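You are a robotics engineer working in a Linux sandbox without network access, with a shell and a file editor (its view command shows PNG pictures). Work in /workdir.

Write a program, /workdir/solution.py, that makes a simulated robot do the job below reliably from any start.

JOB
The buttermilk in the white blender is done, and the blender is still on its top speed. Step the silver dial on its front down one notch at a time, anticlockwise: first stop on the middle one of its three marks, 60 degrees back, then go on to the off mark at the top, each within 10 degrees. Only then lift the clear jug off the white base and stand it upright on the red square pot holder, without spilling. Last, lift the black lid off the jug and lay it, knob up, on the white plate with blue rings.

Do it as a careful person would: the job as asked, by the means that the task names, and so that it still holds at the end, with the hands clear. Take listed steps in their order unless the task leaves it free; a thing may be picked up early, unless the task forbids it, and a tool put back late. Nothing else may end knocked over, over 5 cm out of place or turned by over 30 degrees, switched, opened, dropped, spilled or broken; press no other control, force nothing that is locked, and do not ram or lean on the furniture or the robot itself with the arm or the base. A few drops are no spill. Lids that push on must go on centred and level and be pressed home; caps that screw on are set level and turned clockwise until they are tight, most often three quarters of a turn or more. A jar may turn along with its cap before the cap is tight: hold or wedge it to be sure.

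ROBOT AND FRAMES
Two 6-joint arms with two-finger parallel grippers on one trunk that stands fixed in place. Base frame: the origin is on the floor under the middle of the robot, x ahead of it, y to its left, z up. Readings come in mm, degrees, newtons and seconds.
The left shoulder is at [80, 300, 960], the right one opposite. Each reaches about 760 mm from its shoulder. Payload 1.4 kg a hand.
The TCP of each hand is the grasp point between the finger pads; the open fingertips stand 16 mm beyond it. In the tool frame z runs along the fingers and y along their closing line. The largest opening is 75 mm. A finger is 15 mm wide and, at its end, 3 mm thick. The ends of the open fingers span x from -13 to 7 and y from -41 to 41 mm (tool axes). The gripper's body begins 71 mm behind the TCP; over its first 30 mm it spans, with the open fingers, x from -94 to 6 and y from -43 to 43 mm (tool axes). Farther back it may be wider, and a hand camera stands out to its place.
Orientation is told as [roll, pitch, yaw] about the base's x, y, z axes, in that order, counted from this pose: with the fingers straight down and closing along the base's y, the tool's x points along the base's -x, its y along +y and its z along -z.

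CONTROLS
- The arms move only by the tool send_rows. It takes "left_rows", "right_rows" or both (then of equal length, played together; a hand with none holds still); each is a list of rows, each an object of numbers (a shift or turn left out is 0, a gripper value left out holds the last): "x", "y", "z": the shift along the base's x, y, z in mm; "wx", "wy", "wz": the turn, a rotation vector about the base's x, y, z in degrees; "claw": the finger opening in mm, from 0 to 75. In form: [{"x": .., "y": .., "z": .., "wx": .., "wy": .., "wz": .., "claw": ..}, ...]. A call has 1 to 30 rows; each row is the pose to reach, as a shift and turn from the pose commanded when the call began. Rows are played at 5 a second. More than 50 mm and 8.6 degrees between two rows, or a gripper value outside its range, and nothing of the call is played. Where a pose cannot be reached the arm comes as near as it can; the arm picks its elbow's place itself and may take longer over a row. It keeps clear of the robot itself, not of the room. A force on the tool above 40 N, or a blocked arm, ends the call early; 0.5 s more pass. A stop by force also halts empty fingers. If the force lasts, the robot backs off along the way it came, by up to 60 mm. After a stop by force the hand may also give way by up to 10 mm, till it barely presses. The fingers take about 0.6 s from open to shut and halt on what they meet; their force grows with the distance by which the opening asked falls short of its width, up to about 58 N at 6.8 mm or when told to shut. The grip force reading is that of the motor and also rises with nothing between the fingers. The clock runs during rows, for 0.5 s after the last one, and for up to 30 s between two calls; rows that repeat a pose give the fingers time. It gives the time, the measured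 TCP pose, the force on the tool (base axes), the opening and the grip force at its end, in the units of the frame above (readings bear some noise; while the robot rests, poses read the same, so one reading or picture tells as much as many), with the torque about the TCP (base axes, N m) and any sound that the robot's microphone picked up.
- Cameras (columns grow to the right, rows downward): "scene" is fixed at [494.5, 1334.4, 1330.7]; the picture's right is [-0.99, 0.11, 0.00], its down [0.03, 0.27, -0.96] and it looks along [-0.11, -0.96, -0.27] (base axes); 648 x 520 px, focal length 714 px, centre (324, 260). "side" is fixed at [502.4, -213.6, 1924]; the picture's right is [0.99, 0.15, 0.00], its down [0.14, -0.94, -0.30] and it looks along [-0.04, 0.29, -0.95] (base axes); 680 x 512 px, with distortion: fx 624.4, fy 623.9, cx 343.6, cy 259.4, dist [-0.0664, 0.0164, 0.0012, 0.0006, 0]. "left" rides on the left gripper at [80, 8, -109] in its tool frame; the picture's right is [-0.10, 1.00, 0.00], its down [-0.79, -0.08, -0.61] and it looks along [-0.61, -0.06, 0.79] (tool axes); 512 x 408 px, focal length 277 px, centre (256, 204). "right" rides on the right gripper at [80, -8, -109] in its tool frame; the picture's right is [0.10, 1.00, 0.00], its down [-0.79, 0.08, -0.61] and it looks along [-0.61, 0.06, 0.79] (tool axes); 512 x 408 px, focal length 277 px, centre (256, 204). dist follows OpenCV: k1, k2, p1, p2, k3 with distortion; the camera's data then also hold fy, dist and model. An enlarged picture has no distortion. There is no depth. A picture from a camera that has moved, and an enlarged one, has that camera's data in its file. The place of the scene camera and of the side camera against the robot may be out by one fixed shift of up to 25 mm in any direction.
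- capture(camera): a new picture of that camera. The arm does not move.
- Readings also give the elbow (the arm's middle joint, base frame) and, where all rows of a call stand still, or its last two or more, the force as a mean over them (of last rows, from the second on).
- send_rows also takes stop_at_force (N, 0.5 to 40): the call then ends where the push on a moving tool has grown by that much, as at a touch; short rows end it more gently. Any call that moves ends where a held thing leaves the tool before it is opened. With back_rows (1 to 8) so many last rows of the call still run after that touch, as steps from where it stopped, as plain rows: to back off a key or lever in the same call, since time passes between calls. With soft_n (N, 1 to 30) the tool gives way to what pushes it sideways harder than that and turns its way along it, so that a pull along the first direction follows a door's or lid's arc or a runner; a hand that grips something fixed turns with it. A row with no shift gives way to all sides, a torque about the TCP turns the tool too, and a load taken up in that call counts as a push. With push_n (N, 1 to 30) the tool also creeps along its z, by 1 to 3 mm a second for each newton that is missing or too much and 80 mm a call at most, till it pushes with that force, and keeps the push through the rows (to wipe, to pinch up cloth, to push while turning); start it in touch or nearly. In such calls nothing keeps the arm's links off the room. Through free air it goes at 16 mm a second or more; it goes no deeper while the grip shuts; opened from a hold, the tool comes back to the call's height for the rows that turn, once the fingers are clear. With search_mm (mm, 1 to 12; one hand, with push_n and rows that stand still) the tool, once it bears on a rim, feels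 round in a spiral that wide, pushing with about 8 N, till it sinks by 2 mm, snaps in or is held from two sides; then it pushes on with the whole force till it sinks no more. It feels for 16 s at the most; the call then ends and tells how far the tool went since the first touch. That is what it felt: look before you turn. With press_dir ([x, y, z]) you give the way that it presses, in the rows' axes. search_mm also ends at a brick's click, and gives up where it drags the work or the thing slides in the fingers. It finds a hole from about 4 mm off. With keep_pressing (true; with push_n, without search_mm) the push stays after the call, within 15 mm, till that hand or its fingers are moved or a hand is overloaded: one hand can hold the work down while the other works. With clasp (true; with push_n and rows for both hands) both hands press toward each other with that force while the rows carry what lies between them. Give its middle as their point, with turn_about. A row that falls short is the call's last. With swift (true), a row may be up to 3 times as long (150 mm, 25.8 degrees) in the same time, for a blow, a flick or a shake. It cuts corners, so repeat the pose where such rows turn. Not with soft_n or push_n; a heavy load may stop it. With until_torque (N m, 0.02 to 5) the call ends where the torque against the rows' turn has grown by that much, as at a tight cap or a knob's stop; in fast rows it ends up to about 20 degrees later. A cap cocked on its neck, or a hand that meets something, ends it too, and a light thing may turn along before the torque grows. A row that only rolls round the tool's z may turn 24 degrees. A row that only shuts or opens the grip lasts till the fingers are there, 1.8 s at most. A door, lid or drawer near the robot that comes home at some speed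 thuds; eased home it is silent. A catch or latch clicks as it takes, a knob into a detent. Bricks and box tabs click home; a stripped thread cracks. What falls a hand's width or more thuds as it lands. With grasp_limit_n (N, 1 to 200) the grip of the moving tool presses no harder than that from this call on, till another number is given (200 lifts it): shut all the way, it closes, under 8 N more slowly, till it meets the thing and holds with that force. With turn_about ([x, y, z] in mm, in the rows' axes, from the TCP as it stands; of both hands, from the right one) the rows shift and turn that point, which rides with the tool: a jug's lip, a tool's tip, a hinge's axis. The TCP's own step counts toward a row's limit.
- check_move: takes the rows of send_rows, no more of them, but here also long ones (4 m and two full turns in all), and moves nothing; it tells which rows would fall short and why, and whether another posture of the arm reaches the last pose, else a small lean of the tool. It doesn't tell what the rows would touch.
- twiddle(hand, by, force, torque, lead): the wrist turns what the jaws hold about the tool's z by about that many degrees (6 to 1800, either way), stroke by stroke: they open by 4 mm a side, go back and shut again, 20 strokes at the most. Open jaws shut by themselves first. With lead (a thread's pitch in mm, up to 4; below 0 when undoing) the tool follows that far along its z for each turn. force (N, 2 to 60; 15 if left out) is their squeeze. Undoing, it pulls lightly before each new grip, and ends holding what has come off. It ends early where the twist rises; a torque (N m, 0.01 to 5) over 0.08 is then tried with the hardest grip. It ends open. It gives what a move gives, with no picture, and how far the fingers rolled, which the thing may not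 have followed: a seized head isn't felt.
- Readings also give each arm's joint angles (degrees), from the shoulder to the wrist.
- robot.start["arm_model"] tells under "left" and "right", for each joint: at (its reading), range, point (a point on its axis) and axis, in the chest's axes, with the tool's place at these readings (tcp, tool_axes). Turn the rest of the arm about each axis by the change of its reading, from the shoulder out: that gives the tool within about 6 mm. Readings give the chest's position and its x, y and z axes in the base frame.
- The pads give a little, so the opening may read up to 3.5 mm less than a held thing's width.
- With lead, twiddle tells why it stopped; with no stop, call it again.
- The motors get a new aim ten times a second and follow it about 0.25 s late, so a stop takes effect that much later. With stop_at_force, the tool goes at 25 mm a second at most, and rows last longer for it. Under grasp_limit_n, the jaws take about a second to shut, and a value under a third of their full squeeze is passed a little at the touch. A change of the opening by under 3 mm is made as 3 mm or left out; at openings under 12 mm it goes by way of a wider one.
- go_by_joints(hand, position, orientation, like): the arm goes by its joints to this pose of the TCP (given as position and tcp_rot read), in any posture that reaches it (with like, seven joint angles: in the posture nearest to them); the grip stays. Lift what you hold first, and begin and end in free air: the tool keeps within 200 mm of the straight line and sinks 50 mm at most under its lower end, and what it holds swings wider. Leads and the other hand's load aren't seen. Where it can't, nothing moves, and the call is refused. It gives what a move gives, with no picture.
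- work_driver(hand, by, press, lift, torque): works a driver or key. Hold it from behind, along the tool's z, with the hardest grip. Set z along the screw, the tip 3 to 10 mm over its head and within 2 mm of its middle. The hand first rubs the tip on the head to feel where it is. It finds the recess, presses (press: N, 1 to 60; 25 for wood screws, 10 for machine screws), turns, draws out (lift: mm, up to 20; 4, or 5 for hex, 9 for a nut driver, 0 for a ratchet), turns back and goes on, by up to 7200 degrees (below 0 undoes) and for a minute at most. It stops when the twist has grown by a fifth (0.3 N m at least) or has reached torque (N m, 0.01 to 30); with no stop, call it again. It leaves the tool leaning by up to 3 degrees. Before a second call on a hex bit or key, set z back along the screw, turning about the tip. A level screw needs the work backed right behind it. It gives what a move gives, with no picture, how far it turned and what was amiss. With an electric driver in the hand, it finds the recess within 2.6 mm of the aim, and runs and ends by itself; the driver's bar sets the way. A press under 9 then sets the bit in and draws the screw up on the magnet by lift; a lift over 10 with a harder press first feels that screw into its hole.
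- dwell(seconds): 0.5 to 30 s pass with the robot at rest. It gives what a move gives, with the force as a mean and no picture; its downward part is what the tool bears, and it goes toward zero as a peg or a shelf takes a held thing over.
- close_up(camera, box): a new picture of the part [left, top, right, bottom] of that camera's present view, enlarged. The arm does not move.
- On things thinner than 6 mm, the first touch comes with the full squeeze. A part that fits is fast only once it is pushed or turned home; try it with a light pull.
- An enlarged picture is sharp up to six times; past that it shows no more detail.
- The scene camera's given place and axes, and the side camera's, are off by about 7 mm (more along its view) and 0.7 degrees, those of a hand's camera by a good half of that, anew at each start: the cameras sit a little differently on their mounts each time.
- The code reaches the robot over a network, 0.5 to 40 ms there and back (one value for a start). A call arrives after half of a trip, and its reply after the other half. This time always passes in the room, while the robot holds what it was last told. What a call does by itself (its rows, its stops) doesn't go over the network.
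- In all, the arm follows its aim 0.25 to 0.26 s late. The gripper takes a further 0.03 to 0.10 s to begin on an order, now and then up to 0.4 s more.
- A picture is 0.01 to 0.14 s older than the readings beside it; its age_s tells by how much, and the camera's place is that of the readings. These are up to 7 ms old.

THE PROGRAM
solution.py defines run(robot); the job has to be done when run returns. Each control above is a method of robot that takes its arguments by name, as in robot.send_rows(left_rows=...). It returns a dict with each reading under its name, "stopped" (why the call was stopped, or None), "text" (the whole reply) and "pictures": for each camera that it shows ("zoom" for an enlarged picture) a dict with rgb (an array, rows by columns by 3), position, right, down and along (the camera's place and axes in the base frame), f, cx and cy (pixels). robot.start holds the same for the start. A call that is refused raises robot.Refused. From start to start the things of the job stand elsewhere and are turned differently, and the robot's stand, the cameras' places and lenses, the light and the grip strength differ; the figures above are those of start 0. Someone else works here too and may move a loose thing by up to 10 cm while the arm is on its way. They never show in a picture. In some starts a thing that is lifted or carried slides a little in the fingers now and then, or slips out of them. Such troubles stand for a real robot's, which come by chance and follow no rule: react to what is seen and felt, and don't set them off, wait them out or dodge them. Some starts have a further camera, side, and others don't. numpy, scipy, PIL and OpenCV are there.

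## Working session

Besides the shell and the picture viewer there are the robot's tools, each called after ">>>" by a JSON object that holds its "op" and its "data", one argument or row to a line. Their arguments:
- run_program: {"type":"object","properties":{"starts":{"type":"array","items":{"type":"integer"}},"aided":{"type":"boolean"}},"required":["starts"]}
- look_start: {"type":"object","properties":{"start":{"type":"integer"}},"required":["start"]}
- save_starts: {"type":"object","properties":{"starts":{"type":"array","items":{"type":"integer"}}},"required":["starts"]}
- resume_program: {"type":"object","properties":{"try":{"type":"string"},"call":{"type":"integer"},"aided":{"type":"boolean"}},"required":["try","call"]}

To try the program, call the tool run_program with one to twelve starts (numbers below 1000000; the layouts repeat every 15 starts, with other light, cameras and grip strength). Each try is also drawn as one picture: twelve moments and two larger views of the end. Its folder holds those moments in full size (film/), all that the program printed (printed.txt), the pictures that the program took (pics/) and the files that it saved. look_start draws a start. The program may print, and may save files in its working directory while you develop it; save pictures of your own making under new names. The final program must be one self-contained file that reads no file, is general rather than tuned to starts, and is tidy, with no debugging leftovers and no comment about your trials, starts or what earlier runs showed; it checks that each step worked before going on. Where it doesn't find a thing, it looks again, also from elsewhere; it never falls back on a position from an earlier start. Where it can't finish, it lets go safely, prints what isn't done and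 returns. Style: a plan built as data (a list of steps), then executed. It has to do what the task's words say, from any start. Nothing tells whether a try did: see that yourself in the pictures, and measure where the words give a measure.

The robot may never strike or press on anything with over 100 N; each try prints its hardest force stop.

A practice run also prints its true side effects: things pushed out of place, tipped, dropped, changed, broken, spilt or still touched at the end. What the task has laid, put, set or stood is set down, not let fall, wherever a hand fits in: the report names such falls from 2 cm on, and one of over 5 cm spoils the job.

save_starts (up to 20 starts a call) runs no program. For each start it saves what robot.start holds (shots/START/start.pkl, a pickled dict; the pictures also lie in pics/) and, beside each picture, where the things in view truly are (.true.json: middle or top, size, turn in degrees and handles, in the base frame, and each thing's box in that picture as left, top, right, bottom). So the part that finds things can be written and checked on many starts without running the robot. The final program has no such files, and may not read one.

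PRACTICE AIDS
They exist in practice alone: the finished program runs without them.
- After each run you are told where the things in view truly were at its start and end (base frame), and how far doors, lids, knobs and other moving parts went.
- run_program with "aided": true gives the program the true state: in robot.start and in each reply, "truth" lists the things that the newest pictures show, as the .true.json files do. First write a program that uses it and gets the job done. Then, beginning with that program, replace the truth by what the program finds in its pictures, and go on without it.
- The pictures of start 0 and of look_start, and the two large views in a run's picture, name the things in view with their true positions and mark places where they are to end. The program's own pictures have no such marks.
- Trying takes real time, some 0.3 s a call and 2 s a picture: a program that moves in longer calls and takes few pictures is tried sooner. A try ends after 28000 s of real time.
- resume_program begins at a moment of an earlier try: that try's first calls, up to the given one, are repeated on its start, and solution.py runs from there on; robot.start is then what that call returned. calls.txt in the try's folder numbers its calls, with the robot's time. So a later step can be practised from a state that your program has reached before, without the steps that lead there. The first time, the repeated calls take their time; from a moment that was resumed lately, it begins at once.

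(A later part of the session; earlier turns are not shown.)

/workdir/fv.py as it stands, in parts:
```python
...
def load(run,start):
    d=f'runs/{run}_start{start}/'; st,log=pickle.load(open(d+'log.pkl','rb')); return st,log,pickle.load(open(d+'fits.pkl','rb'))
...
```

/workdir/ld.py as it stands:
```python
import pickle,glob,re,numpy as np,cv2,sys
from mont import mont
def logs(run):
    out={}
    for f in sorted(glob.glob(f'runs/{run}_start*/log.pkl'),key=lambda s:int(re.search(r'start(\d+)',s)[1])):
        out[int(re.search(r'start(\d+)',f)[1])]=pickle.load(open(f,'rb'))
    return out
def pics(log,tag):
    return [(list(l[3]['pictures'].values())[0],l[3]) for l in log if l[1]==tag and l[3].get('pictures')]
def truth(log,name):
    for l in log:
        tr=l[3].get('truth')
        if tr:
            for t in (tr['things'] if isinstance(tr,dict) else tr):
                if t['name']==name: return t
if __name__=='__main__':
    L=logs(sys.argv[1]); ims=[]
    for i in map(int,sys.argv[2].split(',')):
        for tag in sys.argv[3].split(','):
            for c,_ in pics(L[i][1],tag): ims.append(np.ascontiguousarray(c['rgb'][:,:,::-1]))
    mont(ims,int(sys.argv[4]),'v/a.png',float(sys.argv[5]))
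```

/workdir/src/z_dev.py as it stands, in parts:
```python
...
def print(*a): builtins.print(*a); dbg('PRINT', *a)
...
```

```bash
cd /workdir; cat src/z_dev.py; cat x3.py x1.py; cat jl.py res.py ih.py t4.py ed.py; ls runs | tail -20
```

```text
# ---------------------------------------------------------------- dev only
import pickle, traceback, time, builtins, os
np.set_printoptions(suppress=True, precision=1, linewidth=220)
_LOG, _FITS, _STATE = [], [], {}
def dbg(*a): open('dbg.txt', 'a').write(' '.join(map(str, a)) + '\n')
def print(*a): builtins.print(*a); dbg('PRINT', *a)
class _Spy:
    def __init__(s, r): s.r = r; s.start = r.start; s.Refused = r.Refused; s.last = dict(r.start)
    def __getattr__(s, name):
        def call(**kw):
            r = getattr(s.r, name)(**kw); s.last.update(r); _LOG.append((name, _STATE.get('step', ''), kw, dict(r)))
            h = kw.get('hand') or kw.get('camera') or ('left' if 'left_rows' in kw else 'right' if 'right_rows' in kw else None)
            L = s.last; line = f"[{len(_LOG)}] t={L['clock']} {name} {h or ''}"
            if h in ('left', 'right') and 'camera' not in kw:
                line += f" p={L[h+'_position']} r={L[h+'_tcp_rot']} F={L[h+'_wrist_force']} w={L[h+'_grip_width']} g={L[h+'_finger_force']} q={np.array(L[h+'_joint angles'])[[0,1,3,4,5,6]]}"
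                c = _STATE['job'].carry if 'job' in _STATE else None
                if c is not None and c.arm.side == h: line += f" foot={Pose(np.array(L[h+'_position']), tool_turn(*L[h+'_tcp_rot'])).at(c.foot)}"
            line += ' '.join([''] + [l for l in r['text'].split('\n') if 'heard' in l.lower()]) + (f" STOPPED {r['stopped']}" if r['stopped'] else '')
            if _STATE.get('reach'): line += f" to_go {_STATE['reach'][1].place - L[h+'_position']}"
            dbg(line)
            tr = r.get('truth')
            if tr and 'camera' in kw:
                for t in (tr['things'] if isinstance(tr, dict) else tr):
                    if t['name'] in ('blender jug', 'blender lid', 'pot holder', 'dinner plate', 'mixer grinder speed dial'):
                        dbg('      TRUE', t['name'], t['centre'], 'tilt', t.get('tilt'), 'yaw', t.get('yaw'), 'z', t.get('foot_top_z'), t.get('now', ''), t.get('handles', ''))
            return r
        return call
_NAMES = {id(v): k for k, v in list(globals().items()) if isinstance(v, list) and v and isinstance(v[0], Part)}
_locate, _view_init, _dial_angle = locate, View.__init__, dial_angle
def _vi(self, picture, tool, lens, opening):
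    _view_init(self, picture, tool, lens, opening); self.rgb = picture['rgb']; self.call = len(_LOG); self.opening = opening
View.__init__ = _vi
def locate(view, shape, guesses, spread, sway, step=5.0):
    t = time.time(); s = _locate(view, shape, guesses, spread, sway, step); name = _NAMES.get(id(shape), 'TIPS')
    if s.pose is not None:
        d = s.pose.place - guesses[0].place if len(guesses) == 1 else ''
        dbg(f"    fit {name} {s.support:.2f} at {s.pose.place} moved {d} rot {rotation_vector(s.pose.turn) if name != 'TIPS' else -guesses[0].own(s.pose.place)} {time.time()-t:.1f}s")
        _FITS.append(dict(call=view.call, name=name, pose=tuple(s.pose), support=s.support, guesses=[tuple(g) for g in guesses], spread=spread, sway=sway, step=step, error=view.lens.error.copy(), tool=tuple(view.tool), opening=view.opening, stage=_STATE.get('step')))
    return s
def dial_angle(view, blender):
    a = _dial_angle(view, blender); dbg('    dial', np.array(a)); return a
def _traced(f):
    def g(job, *a):
        _STATE.update(step=f.__name__, job=job); dbg('==', f.__name__, *[getattr(x, 'name', x) for x in a]); return f(job, *a)
    return g
PLAN = [(goal, [(_traced(s[0]), *s[1:]) for s in steps]) for goal, steps in PLAN]
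RECOVERY = [(_traced(s[0]), *s[1:]) for s in RECOVERY]
_reach = Arm.reach
def reach(a, goal, stride=30):
    _STATE['reach'] = (a, goal); _reach(a, goal, stride); _STATE['reach'] = None
    dbg(f'    reached miss {a.pose.place - goal.place} lag {a.aim.place - a.pose.place}')
Arm.reach = reach
_bear, _rehang = Carry.bear, JugCarry.rehang
def bear(c, aim, *a):
    _bear(c, aim, *a); dbg(f"      aim {aim.place} lag {c.place - aim.place}")
Carry.bear = bear
def rehang(c, pose):
    _rehang(c, pose); dbg(f"    REHANG lean {c.lean} |{np.linalg.norm(c.lean):.0f}| place {c.place} tcp in jug {c.hang.own(np.zeros(3))} pivot {c.arm.pose.turn @ (c.foot - c.stance.place)}")
JugCarry.rehang = rehang
_run = run
def run(robot):
    spy = _Spy(robot)
    try: _run(spy)
    except Exception: print(traceback.format_exc())
    pickle.dump((dict(robot.start), _LOG), open('log.pkl', 'wb')); pickle.dump(_FITS, open('fits.pkl', 'wb'))


# ---- experiment: repeated lifts
def cycles(job):
    for i in range(CYCLES_):
        Job.find_jug(job); Job.take_jug(job); dbg('== lift')
        c = job.carry; c.take_weight(); c.rise()
        if c.tilt.any() or i == CYCLES_ - 1: return
        c.go(level(c.pose.place) + UP * (c.pose.place[2] + 30)); c.land(); job.release()
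        job.right.move(job.right.aim.moved(-40 * job.right.aim.turn[:, 2]))
PLAN = [('x', [(_traced(s[0]), *s[1:]) for s in [(Job.rest, 'left', 'right'), (Job.find_blender,), (Job.watch_over, THE_POT_HOLDER), (Job.relate_to_blender,), (cycles,),
        (Job.carry_over,), (Job.set_down,), (Job.release,), (Job.check_placed, THE_JUG)]])]
def accomplish(job, steps): return attempt(job, steps)


# ---- experiment: slack injection
HANDLE_DEPTH = DEPTH_
def slacken(job, width, rows):
    c = job.carry; a = c.arm; aim = a.aim
    r = a.robot.send_rows(right_rows=[{'claw': float(width)}] * rows + [{'claw': 0.0}] * 4); a.readings.update(r)
    a.robot.capture(camera='right')
    c.bear(c.aim); a.wait(1); c.inspect()
def hover(job, height):
    c = job.carry; c.take_weight(); c.rise()
    for dz in (0, 15, 0, 15, 0, 15, height):
        c.go(level(c.aim.place) + UP * (c.pose.place[2] + 70 + dz)); c.inspect()
def lift(job): pass
def take_jug(self):
    arm = self.right
    pitch = max((85, 90), key=lambda pitch: min(5, arm.chain.margin(self.handle_grasp(pitch).moved(70 * UP))))
    arm.reach(self.handle_grasp(pitch, 66 + HANDLE_DEPTH))
    self.jug = sight(arm.look(), "handle", HANDLE_BEND, self.jug, (4, 18, 18), (1, 0.5, 0), 3)
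    arm.reach(self.handle_grasp(pitch, 31 + HANDLE_DEPTH), 12)
    self.jug = sight(arm.look(), "handle", HANDLE_BEND, self.jug, (3, 8, 8), (0, 0, 0), 2)
    arm.reach(self.handle_grasp(pitch), 8)
    arm.look()
    self.carry = JugCarry(arm, THE_JUG, self.jug)
    arm.look()
PLAN = [('x', [(_traced(s[0]), *s[1:]) for s in [(Job.rest, 'left', 'right'), (Job.find_blender,), (Job.find_jug,), (take_jug,), (lift,), (hover, 50),
               (slacken, 38, 2), (slacken, 38, 2), (slacken, 45, 3)]])]
ATTEMPTS = 1
RECOVERY = []
"""python3 jl.py RUN START [from_call to_call]: jug phase, compact"""
import sys,re
from ih import *
st,log,fits=load(sys.argv[1],sys.argv[2])
L=open(f'runs/{sys.argv[1]}_start{sys.argv[2]}/dbg.txt').read().split('\n')
a=[i for i,l in enumerate(L) if l.startswith('== take_jug')][0] if len(sys.argv)>3 else [i for i,l in enumerate(L) if l.startswith('== lift')][0]
b=([i for i,l in enumerate(L) if l.startswith('== watch_over plate')]+[len(L)])[0]
lo,hi=(int(sys.argv[3]),int(sys.argv[4])) if len(sys.argv)>3 else (0,999); c=0; out=[]
for l in L[a:b]:
    m=re.match(r'\[(\d+)\]',l)
    if m: c=int(m[1])
    if not lo<=c<=hi or 'TRUE' in l or 'fit POT' in l or 'dwell' in l or 'to_go' in l: continue
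    if m and ('capture' in l or 'close_up' in l):
        r=log[c-1][3]; g=true_jug(r) if r.get('truth') else None
        l=f'[{c}] pic '+l.split()[-1]
        if g is not None: l+=f' TRUE lean {np.round(lean_of(g)[:2])} |{tilt(g):.0f}| foot {np.round(rocked(g,50,lean_of(g),-1).place)} yaw {heading(rocked(g,50,lean_of(g),-1).turn[:,0]):.0f}'
    l=re.sub(r' q=\[.*?\]| r=\[.*?\]| F=\[.*?\]| t=\S+|go_by_joints right|send_| \d+\.\ds$| moved .*|,','',l); l=re.sub(r'(\d)\.\d*\b',r'\1',l) if 'fit' not in l and 'w=' not in l else l
    l=re.sub(r'\s+',' ',l)
    if l.startswith(' aim'): out[-1]+=' lag'+l.split('lag')[1]
    else: out.append(l)
print('\n'.join(x[:170] for x in out))
"""python3 res.py RUN: short digest per start"""
import sys,glob,re,os
for d in sorted(glob.glob(f'runs/{sys.argv[1]}_start*'),key=lambda d:int(d.split('start')[1])):
    L=open(d+'/dbg.txt').read().split('\n'); out=[d.split('start')[1]]; step=''; lifts=0; tilts=[]; first=None; ws=[]
    for l in L:
        if l.startswith('== '): step=l[3:]; lifts+=step.startswith('lift')
        if 'TRUE blender jug' in l:
            m=re.search(r'tilt (\d+) yaw (\S+)',l)
            if step.startswith(('lift','set_down')) and lifts==1:
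                tilts.append(int(m[1]))
                if first is None: first=m[2]
        m=re.search(r'^\[(\d+)\].* w=(\S+) g=(\S+).*foot',l)
        if m and step.startswith(('lift','set_down')):
            w=float(m[2])
            if not(14.5<w<18.5 or 48<w<52.5): ws.append((int(m[1]),w))
    low=[(re.search(r'fit (\w+) (\S+)',l).groups()) for l in L if l.startswith('    fit') and float(l.split()[2])<.72]
    print(*out,'yaw at grip',first,'tilts',''.join(f'{t:x}' if t<16 else '!' for t in tilts),'widths',ws,'low',low,[l[6:] for l in L if l.startswith('PRINT')])
from fv import *
import glob,re
def true_jug(r):
    tr=r.get('truth'); T={t['name']:t for t in (tr['things'] if isinstance(tr,dict) else tr or [])}
    if 'blender jug' not in T or 'blender lid' not in T or not T['blender jug'].get('handles'): return None
    c=np.array(T['blender jug']['centre']); L=np.array(T['blender lid']['centre'])-c; H=np.array(T['blender jug']['handles'][0])-c
    a=unit(L+25/83*H); h=H-24*a; h=unit(h-(h@a)*a)
    return Pose(c-103*a-25*h,np.array([np.cross(-h,a),-h,a]).T)
def snaps(run,start):
    st,log,fits=load(run,start); last=dict(st); err=[f['error'] for f in fits if f['name'].startswith('HANDLE')][0]
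    ln=Lens(st['pictures']['right'],toolpose(st,'right')); ln.error=err; out=[]; jug=None
    for i,(n,step,kw,r) in enumerate(log):
        if 'right_position' in r: last.update(r)
        for f in fits:
            if f['call']==i+1 and f['name'].startswith('HANDLE'): jug=Pose(*f['pose']); hang=None
        if n=='capture' and kw['camera']=='right' and last['right_finger_force']>20 and jug is not None:
            tool=toolpose(last,'right'); v=View(r['pictures']['right'],tool,ln,last['right_grip_width']); v.rgb=r['pictures']['right']['rgb']
            if hang is None: hang=Pose(tool.own(jug.place),tool.turn.T@jug.turn)
            v.call=i+1; v.true=true_jug(r); v.hang=hang; v.start=start; out.append(v)
    return out
def lifted(shape,h): return [p._replace(points=p.points+h*UP,keep=None) for p in shape]
def tilt(p): return np.degrees(np.arccos(np.clip(p.turn[2,2],-1,1)))
from ih import *
import time
for run,s in (('025',41),('025',43),('025',46),('028',23),('028',43)):
    for v in snaps(run,s)[1:]:
        if run=='028' and v.call not in (38,46,35,50,55): continue
        tool=v.tool; t=time.time(); gripped=tool.turn@v.hang.turn
        e=tool.carrying(v.hang).carrying(upright(HANDLE_GRIP))
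        u=locate(v,HELD_JUG,[e],(4,4,4),(3,3,3),4).support
        G=[Pose(tool.at((0,0,-10)),rotation(tool.turn[:,1]*p)@gripped).carrying(upright(-15*UP,y)) for p in range(-40,71,10) for y in range(-90,61,15)]
        f=locate(v,HELD_JUG,G,(15,15,25),(10,10,10))
        print(run,s,v.call,f'{u:.2f} {f.support:.2f} tilt {tilt(f.pose):.0f} true {tilt(v.true):.0f}',np.round(f.pose.own(tool.place)),f'{time.time()-t:.0f}s')
        if v.call>110: break
def sub(f,a,b,n=1):
    f='src/'+f if not f.startswith('src/') else f
    s=open(f).read(); assert s.count(a)>=1,(f,a); open(f,'w').write(s.replace(a,b) if n==0 else s.replace(a,b,n))
025_start42
025_start43
025_start44
025_start45
025_start46
025_start47
025_start48
025_start49
025_start50
026_start43
027_start23
027_start41
027_start43
028_start23
028_start43
029_start40
029_start47
030_start23
030_start41
030_start43
```

```bash
cd /workdir; python3 jl.py 030 23 | grep -n -E "==|REHANG|TRUE|PRINT|fit (COLLAR|HELD)|w=([0-9]|1[0-3]|[2-9][0-9])\." | cut -c1-200 | head -120; cat fv.py | head -60
```

```text
1:== lift
6:[37] p=[710.3 -118.1 1107.0] w=33.1 g=10.1 foot=[674.4 -7.2 998. ] lag [-0 2 -7]
7:[39] pic right TRUE lean [-1. 23.] |23| foot [655. -26. 972.] yaw -20
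8: fit HELD_JUG 0.22 at [ 687.2 -120.9 1105.4]
9: fit HELD_JUG 0.86 at [ 674.6 -136.9 1111.4]
10: REHANG lean [-0 40 0. ] |40| place [590 -29 987] tcp in jug [ 31 -92 132] pivot [-90 -0 16]
11:== carry_over
13:[41] pic right TRUE lean [-3. 25.] |25| foot [646. -33. 987.] yaw -21
14: fit HELD_JUG 0.89 at [ 666.3 -139.8 1133.8]
15: fit HELD_JUG 0.87 at [ 688.3 -123.5 1124.4]
25:== set_down
26:[51] pic left TRUE lean [-11. 22.] |24| foot [511. 170. 987.] yaw -0
31:[57] pic right TRUE lean [-12. 22.] |25| foot [512. 168. 893.] yaw -1
32: fit HELD_JUG 0.96 at [ 571.9 71. 1037.5]
33: fit HELD_JUG 0.96 at [ 580.4 87.9 1033.3]
34:[58] pic left TRUE lean [-12. 22.] |25| foot [512. 168. 893.] yaw -0
35: fit COLLAR 0.48 at [480.7 141.2 941.2]
39:[63] pic right TRUE lean [-11. 21.] |24| foot [513. 169. 831.] yaw -1
40: fit HELD_JUG 0.94 at [571.5 70.6 975.1]
41: fit HELD_JUG 0.96 at [579.4 87.5 970.7]
42:[64] pic left TRUE lean [-11. 21.] |24| foot [513. 169. 831.] yaw -0
43: fit COLLAR 0.50 at [508.5 172.3 857.4]
45:[67] pic right TRUE lean [-11. 21.] |24| foot [513. 169. 830.] yaw -1
46: fit HELD_JUG 0.94 at [571.3 70.9 974.1]
47: fit HELD_JUG 0.96 at [579.2 87.6 969.6]
48:[68] pic left TRUE lean [-11. 22.] |25| foot [512. 169. 830.] yaw -1
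49: fit COLLAR 0.53 at [510.3 171.9 856.3]
51:[71] pic right TRUE lean [-11. 22.] |25| foot [512. 169. 830.] yaw -1
52: fit HELD_JUG 0.96 at [571.3 70.8 973.6]
53: fit HELD_JUG 0.96 at [578.9 87.5 969. ]
54:[72] pic left TRUE lean [-11. 22.] |24| foot [513. 169. 829.] yaw -1
55: fit COLLAR 0.43 at [498.7 144.8 861.2]
57:[75] pic right TRUE lean [-11. 22.] |24| foot [512. 169. 829.] yaw -1
58: fit HELD_JUG 0.94 at [569.4 70. 976.1]
59: fit HELD_JUG 0.93 at [578.9 87.4 968.3]
60:[76] pic left TRUE lean [-11. 22.] |25| foot [512. 169. 829.] yaw -1
61: fit COLLAR 0.49 at [500.4 148.7 854.4]
69:[84] pic right TRUE lean [-9. 20.] |22| foot [528. 183. 798.] yaw -1
70: fit HELD_JUG 0.96 at [579.9 80.5 941. ]
71: fit HELD_JUG 0.95 at [590.5 96.4 933.8]
82:[95] pic right TRUE lean [-8. 16.] |18| foot [470. 153. 798.] yaw -6
83: fit HELD_JUG 0.14 at [503.7 48. 911.4]
84: fit HELD_JUG 0.86 at [511.5 66.6 929.3]
85: REHANG lean [-7 17 0. ] |19| place [478 156 786] tcp in jug [ 16 -99 120] pivot [-40 -17 -20]
91:[101] pic right TRUE lean [-3. 12.] |13| foot [452. 146. 798.] yaw -6
92: fit HELD_JUG 0.35 at [478.2 48.2 917.5]
93: fit HELD_JUG 0.93 at [484.1 49.1 918.1]
94: REHANG lean [-3 13 0. ] |14| place [463 149 785] tcp in jug [ 16 -100. 119] pivot [-29 -6 -11]
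95:[103] pic right TRUE lean [-3. 12.] |12| foot [454. 146. 798.] yaw -7
96: fit HELD_JUG 0.94 at [483.3 49.1 917.8]
97: fit HELD_JUG 0.90 at [483.2 48.7 918. ]
98:[104] pic left TRUE lean [-3. 12.] |13| foot [451. 146. 798.] yaw -6
99: fit COLLAR 0.71 at [440.9 171.8 837.6]
100:PRINT Looking again: the pot holder has been moved.
112:[116] pic right TRUE lean [-7. 16.] |18| foot [ 431. 139. 1008.] yaw -4
113: fit HELD_JUG 0.96 at [ 477. 48.4 1140.2]
114: fit HELD_JUG 0.95 at [ 477.2 48.6 1140. ]
115:[117] go_by_joints left p=[321.3 274.1 1037.1] w=75.0 g=0.0
116:[119] pic left TRUE lean [-7. 16.] |18| foot [ 432. 138. 1009.] yaw -5
118:[120] go_by_joints left p=[291.0 257.3 1027.0] w=75.0 g=0.1
119:[122] pic left TRUE lean [-7. 17.] |18| foot [ 430. 138. 1009.] yaw -5
121:[124] pic right TRUE lean [-7. 17.] |18| foot [ 430. 138. 1010.] yaw -4
122: fit HELD_JUG 0.95 at [ 476.7 48.3 1142.1]
123: fit HELD_JUG 0.95 at [ 476.9 48.5 1142. ]
128:[129] pic left TRUE lean [-15. 11.] |19| foot [ 368. 98. 1010.] yaw 25
134:[136] pic right TRUE lean [-17. 11.] |20| foot [367. 88. 915.] yaw 23
135: fit HELD_JUG 0.87 at [ 451.7 35.1 1053.9]
136: fit HELD_JUG 0.84 at [ 454.2 43.9 1049.8]
137:[137] pic left TRUE lean [-17. 11.] |20| foot [367. 88. 915.] yaw 23
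138: fit COLLAR 0.83 at [368.1 91.9 934.7]
142:[142] pic right TRUE lean [-17. 12.] |21| foot [379. 105. 866.] yaw 24
143: fit HELD_JUG 0.84 at [ 464.8 55.4 1006.4]
144: fit HELD_JUG 0.84 at [ 465.9 56.4 1008.2]
145:[143] pic left TRUE lean [-17. 12.] |21| foot [379. 105. 866.] yaw 24
146: fit COLLAR 0.84 at [385.3 103.6 882.8]
148:[146] pic right TRUE lean [-17. 12.] |21| foot [372. 111. 866.] yaw 24
149: fit HELD_JUG 0.88 at [ 459.6 61. 1006.6]
150: fit HELD_JUG 0.83 at [ 463.5 72.9 1002.5]
151:[147] pic left TRUE lean [-17. 12.] |21| foot [372. 111. 866.] yaw 24
152: fit COLLAR 0.91 at [380.1 110.3 883.1]
164:[159] pic right TRUE lean [-15. 9.] |18| foot [388. 123. 806.] yaw 24
165: fit HELD_JUG 0.83 at [467.7 65.7 941.5]
166: fit HELD_JUG 0.77 at [470.7 91.4 944.7]
167:[161] pic right TRUE lean [-15. 9.] |18| foot [388. 123. 806.] yaw 24
168: fit HELD_JUG 0.83 at [467.8 65.7 941.4]
169: fit HELD_JUG 0.78 at [466.6 85. 942.7]
170:[162] pic left TRUE lean [-15. 9.] |18| foot [388. 123. 806.] yaw 24
171: fit COLLAR 0.92 at [392.9 127.8 827.6]
172:== release
175:[165] rows right p=[481.6 84.9 931.6] w=37.6 g=0.0 foot=[397. 131.9 796.3]
176:[166] rows right p=[443.7 37.7 946.8] w=37.8 g=0.1
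177:== check_placed jug
178:[167] pic left TRUE lean [-2. 0.] |2| foot [404. 131. 808.] yaw 20
179: fit COLLAR 0.92 at [405.5 132.2 818.9]
180:PRINT Trouble: the jug is not squarely on the pot holder.
181:PRINT Not done: x.
"""python3 fv.py RUN START calls|names cols scale : overlay of logged fits -> v/a.png"""
from dv import *
def load(run,start):
    d=f'runs/{run}_start{start}/'; st,log=pickle.load(open(d+'log.pkl','rb')); return st,log,pickle.load(open(d+'fits.pkl','rb'))
def view_of(st,log,f):
    name,step,kw,r=log[f['call']-1]; h=kw['camera']; pic=list(r['pictures'].values())[0]
    ln=Lens(st['pictures'][h],toolpose(st,h)); ln.error=f['error']; v=View(pic,Pose(*f['tool']),ln,f['opening']); v.rgb=pic['rgb']; v.reply=r; v.pic=pic; v.hand=h; return v
def true_of(v,name):
    tr=v.reply.get('truth')
    for t in (tr['things'] if isinstance(tr,dict) else tr or []):
        if t['name']==name: return t
def overlay(st,log,fits,call,s=1.25,label=''):
    fs=[f for f in fits if f['call']==call and f['name']!='TIPS']; v=view_of(st,log,fs[0])
    im=draw(v,[(globals()[f['name']],Pose(*f['pose'])) for f in fs],s)
    cv2.putText(im,f"{label} {call} "+' '.join(f"{f['name']} {f['support']:.2f}" for f in fs),(4,16),0,.5,(0,255,0),1); return im
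if __name__=='__main__':
    ims=[]
    for start in sys.argv[2].split(','):
        st,log,fits=load(sys.argv[1],start); calls=[]
        for k in sys.argv[3].split(','):
            if k.isdigit(): calls.append(int(k))
            else:
                n,_,i=k.partition(':'); c=sorted({f['call'] for f in fits if f['name']==n}); calls+=c if not i else ([c[int(i)]] if -len(c)<=int(i)<len(c) else [])
        ims+=[overlay(st,log,fits,c,float(sys.argv[5]),start) for c in calls]
    mont(ims,int(sys.argv[4]),'v/a.png',1)
```

```bash
cd /workdir; python3 fv.py 030 23 39,57,58,64,95,137 3 1.0; cat dv.py | head -50; python3 - <<'P'
import pickle,glob,numpy as np
np.set_printoptions(suppress=True,precision=2)
for s in range(0,30,2):
    try: st=pickle.load(open(f'shots/{s}/start.pkl','rb'))
    except Exception as e: continue
    p=st['pictures']['scene']; print(s,np.round(p['position']),np.round(p['along'],2),round(p['f']),'side' in st['pictures'])
P
```

```text
import glob
for _f in sorted(glob.glob('src/[a-e]*.py')): exec(open(_f).read())
from ld import *
def toolpose(r,h): return Pose(np.array(r[h+'_position'],float),tool_turn(*r[h+'_tcp_rot']))
def views(st,log,tag,lens=None,mask=True):
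    out=[]; last=dict(st)
    for name,t,kw,r in log:
        if 'left_position' in r or 'right_position' in r: last.update(r)
        if t==tag and r.get('pictures'):
            h=kw['camera']; pic=list(r['pictures'].values())[0]
            ln=lens[h] if lens else Lens(st['pictures'][h],toolpose(st,h))
            v=View(pic,toolpose(last,h),ln,last[h+'_grip_width'] if mask else None); v.rgb=pic['rgb']; v.reply=r; v.hand=h; v.pic=pic; out.append(v)
    return out
def draw(v,items,s=1.5,gamma=.75,mask=False):
    im=cv2.resize((255*(v.rgb[:,:,::-1]/255.)**gamma).astype(np.uint8),None,fx=s,fy=s,interpolation=cv2.INTER_CUBIC)
    for shape,pose in items:
        e=outline(v,shape,pose,4); P=pose.at(e.points); sh=v.shows(P)
        for p,k in zip(v.project(P),sh): cv2.circle(im,tuple(np.int32(np.clip(p,-999,3000)*s*16-8)),16,(0,255,255) if k else (255,0,255),-1,cv2.LINE_AA,4)
    if mask:
        cs,_=cv2.findContours(v.hidden.astype(np.uint8),cv2.RETR_LIST,cv2.CHAIN_APPROX_SIMPLE); cv2.polylines(im,[np.int32(c*s) for c in cs],True,(0,255,0),1)
    return im
def lenses(st,log):
    out={}
    for h in ('left','right'):
        tool=toolpose(st,h); ln=Lens(st['pictures'][h],tool); pic=dict(st['pictures'][h]); ims=[pic['rgb']]; last=dict(st)
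        for name,t,kw,r in log:
            if 'left_position' in r: last.update(r)
            if name=='capture' and kw['camera']==h and last[h+'_grip_width']>74.5 and len(ims)<5: ims.append(r['pictures'][h]['rgb'])
        pic['rgb']=np.max(ims,0); w=View(pic,tool,ln,None); sh=fingertips(75)
        b=locate(w,sh,[tool],(10,10,10),(0,0,0),2); ln.error=-tool.own(b.pose.place); out[h]=ln
    return out
0 [ 494. 1334. 1331.] [-0.11 -0.96 -0.27] 714 True
2 [ 691.  917. 1379.] [-0.28 -0.86 -0.42] 584 True
4 [-431. 1281. 1625.] [ 0.51 -0.77 -0.39] 714 True
6 [ -79.  809. 1390.] [ 0.44 -0.76 -0.49] 465 True
8 [ 652. 1003. 1239.] [-0.31 -0.91 -0.26] 610 True
10 [ 712. -761. 1212.] [-0.18  0.97 -0.15] 714 True
12 [-331. 1041. 1479.] [ 0.52 -0.75 -0.4 ] 691 True
14 [  766. -1073.  1418.] [-0.22  0.93 -0.29] 714 True
16 [ 456. 1385. 1305.] [-0.04 -0.97 -0.25] 714 True
18 [ 650. 1207. 1537.] [-0.22 -0.88 -0.42] 714 True
```

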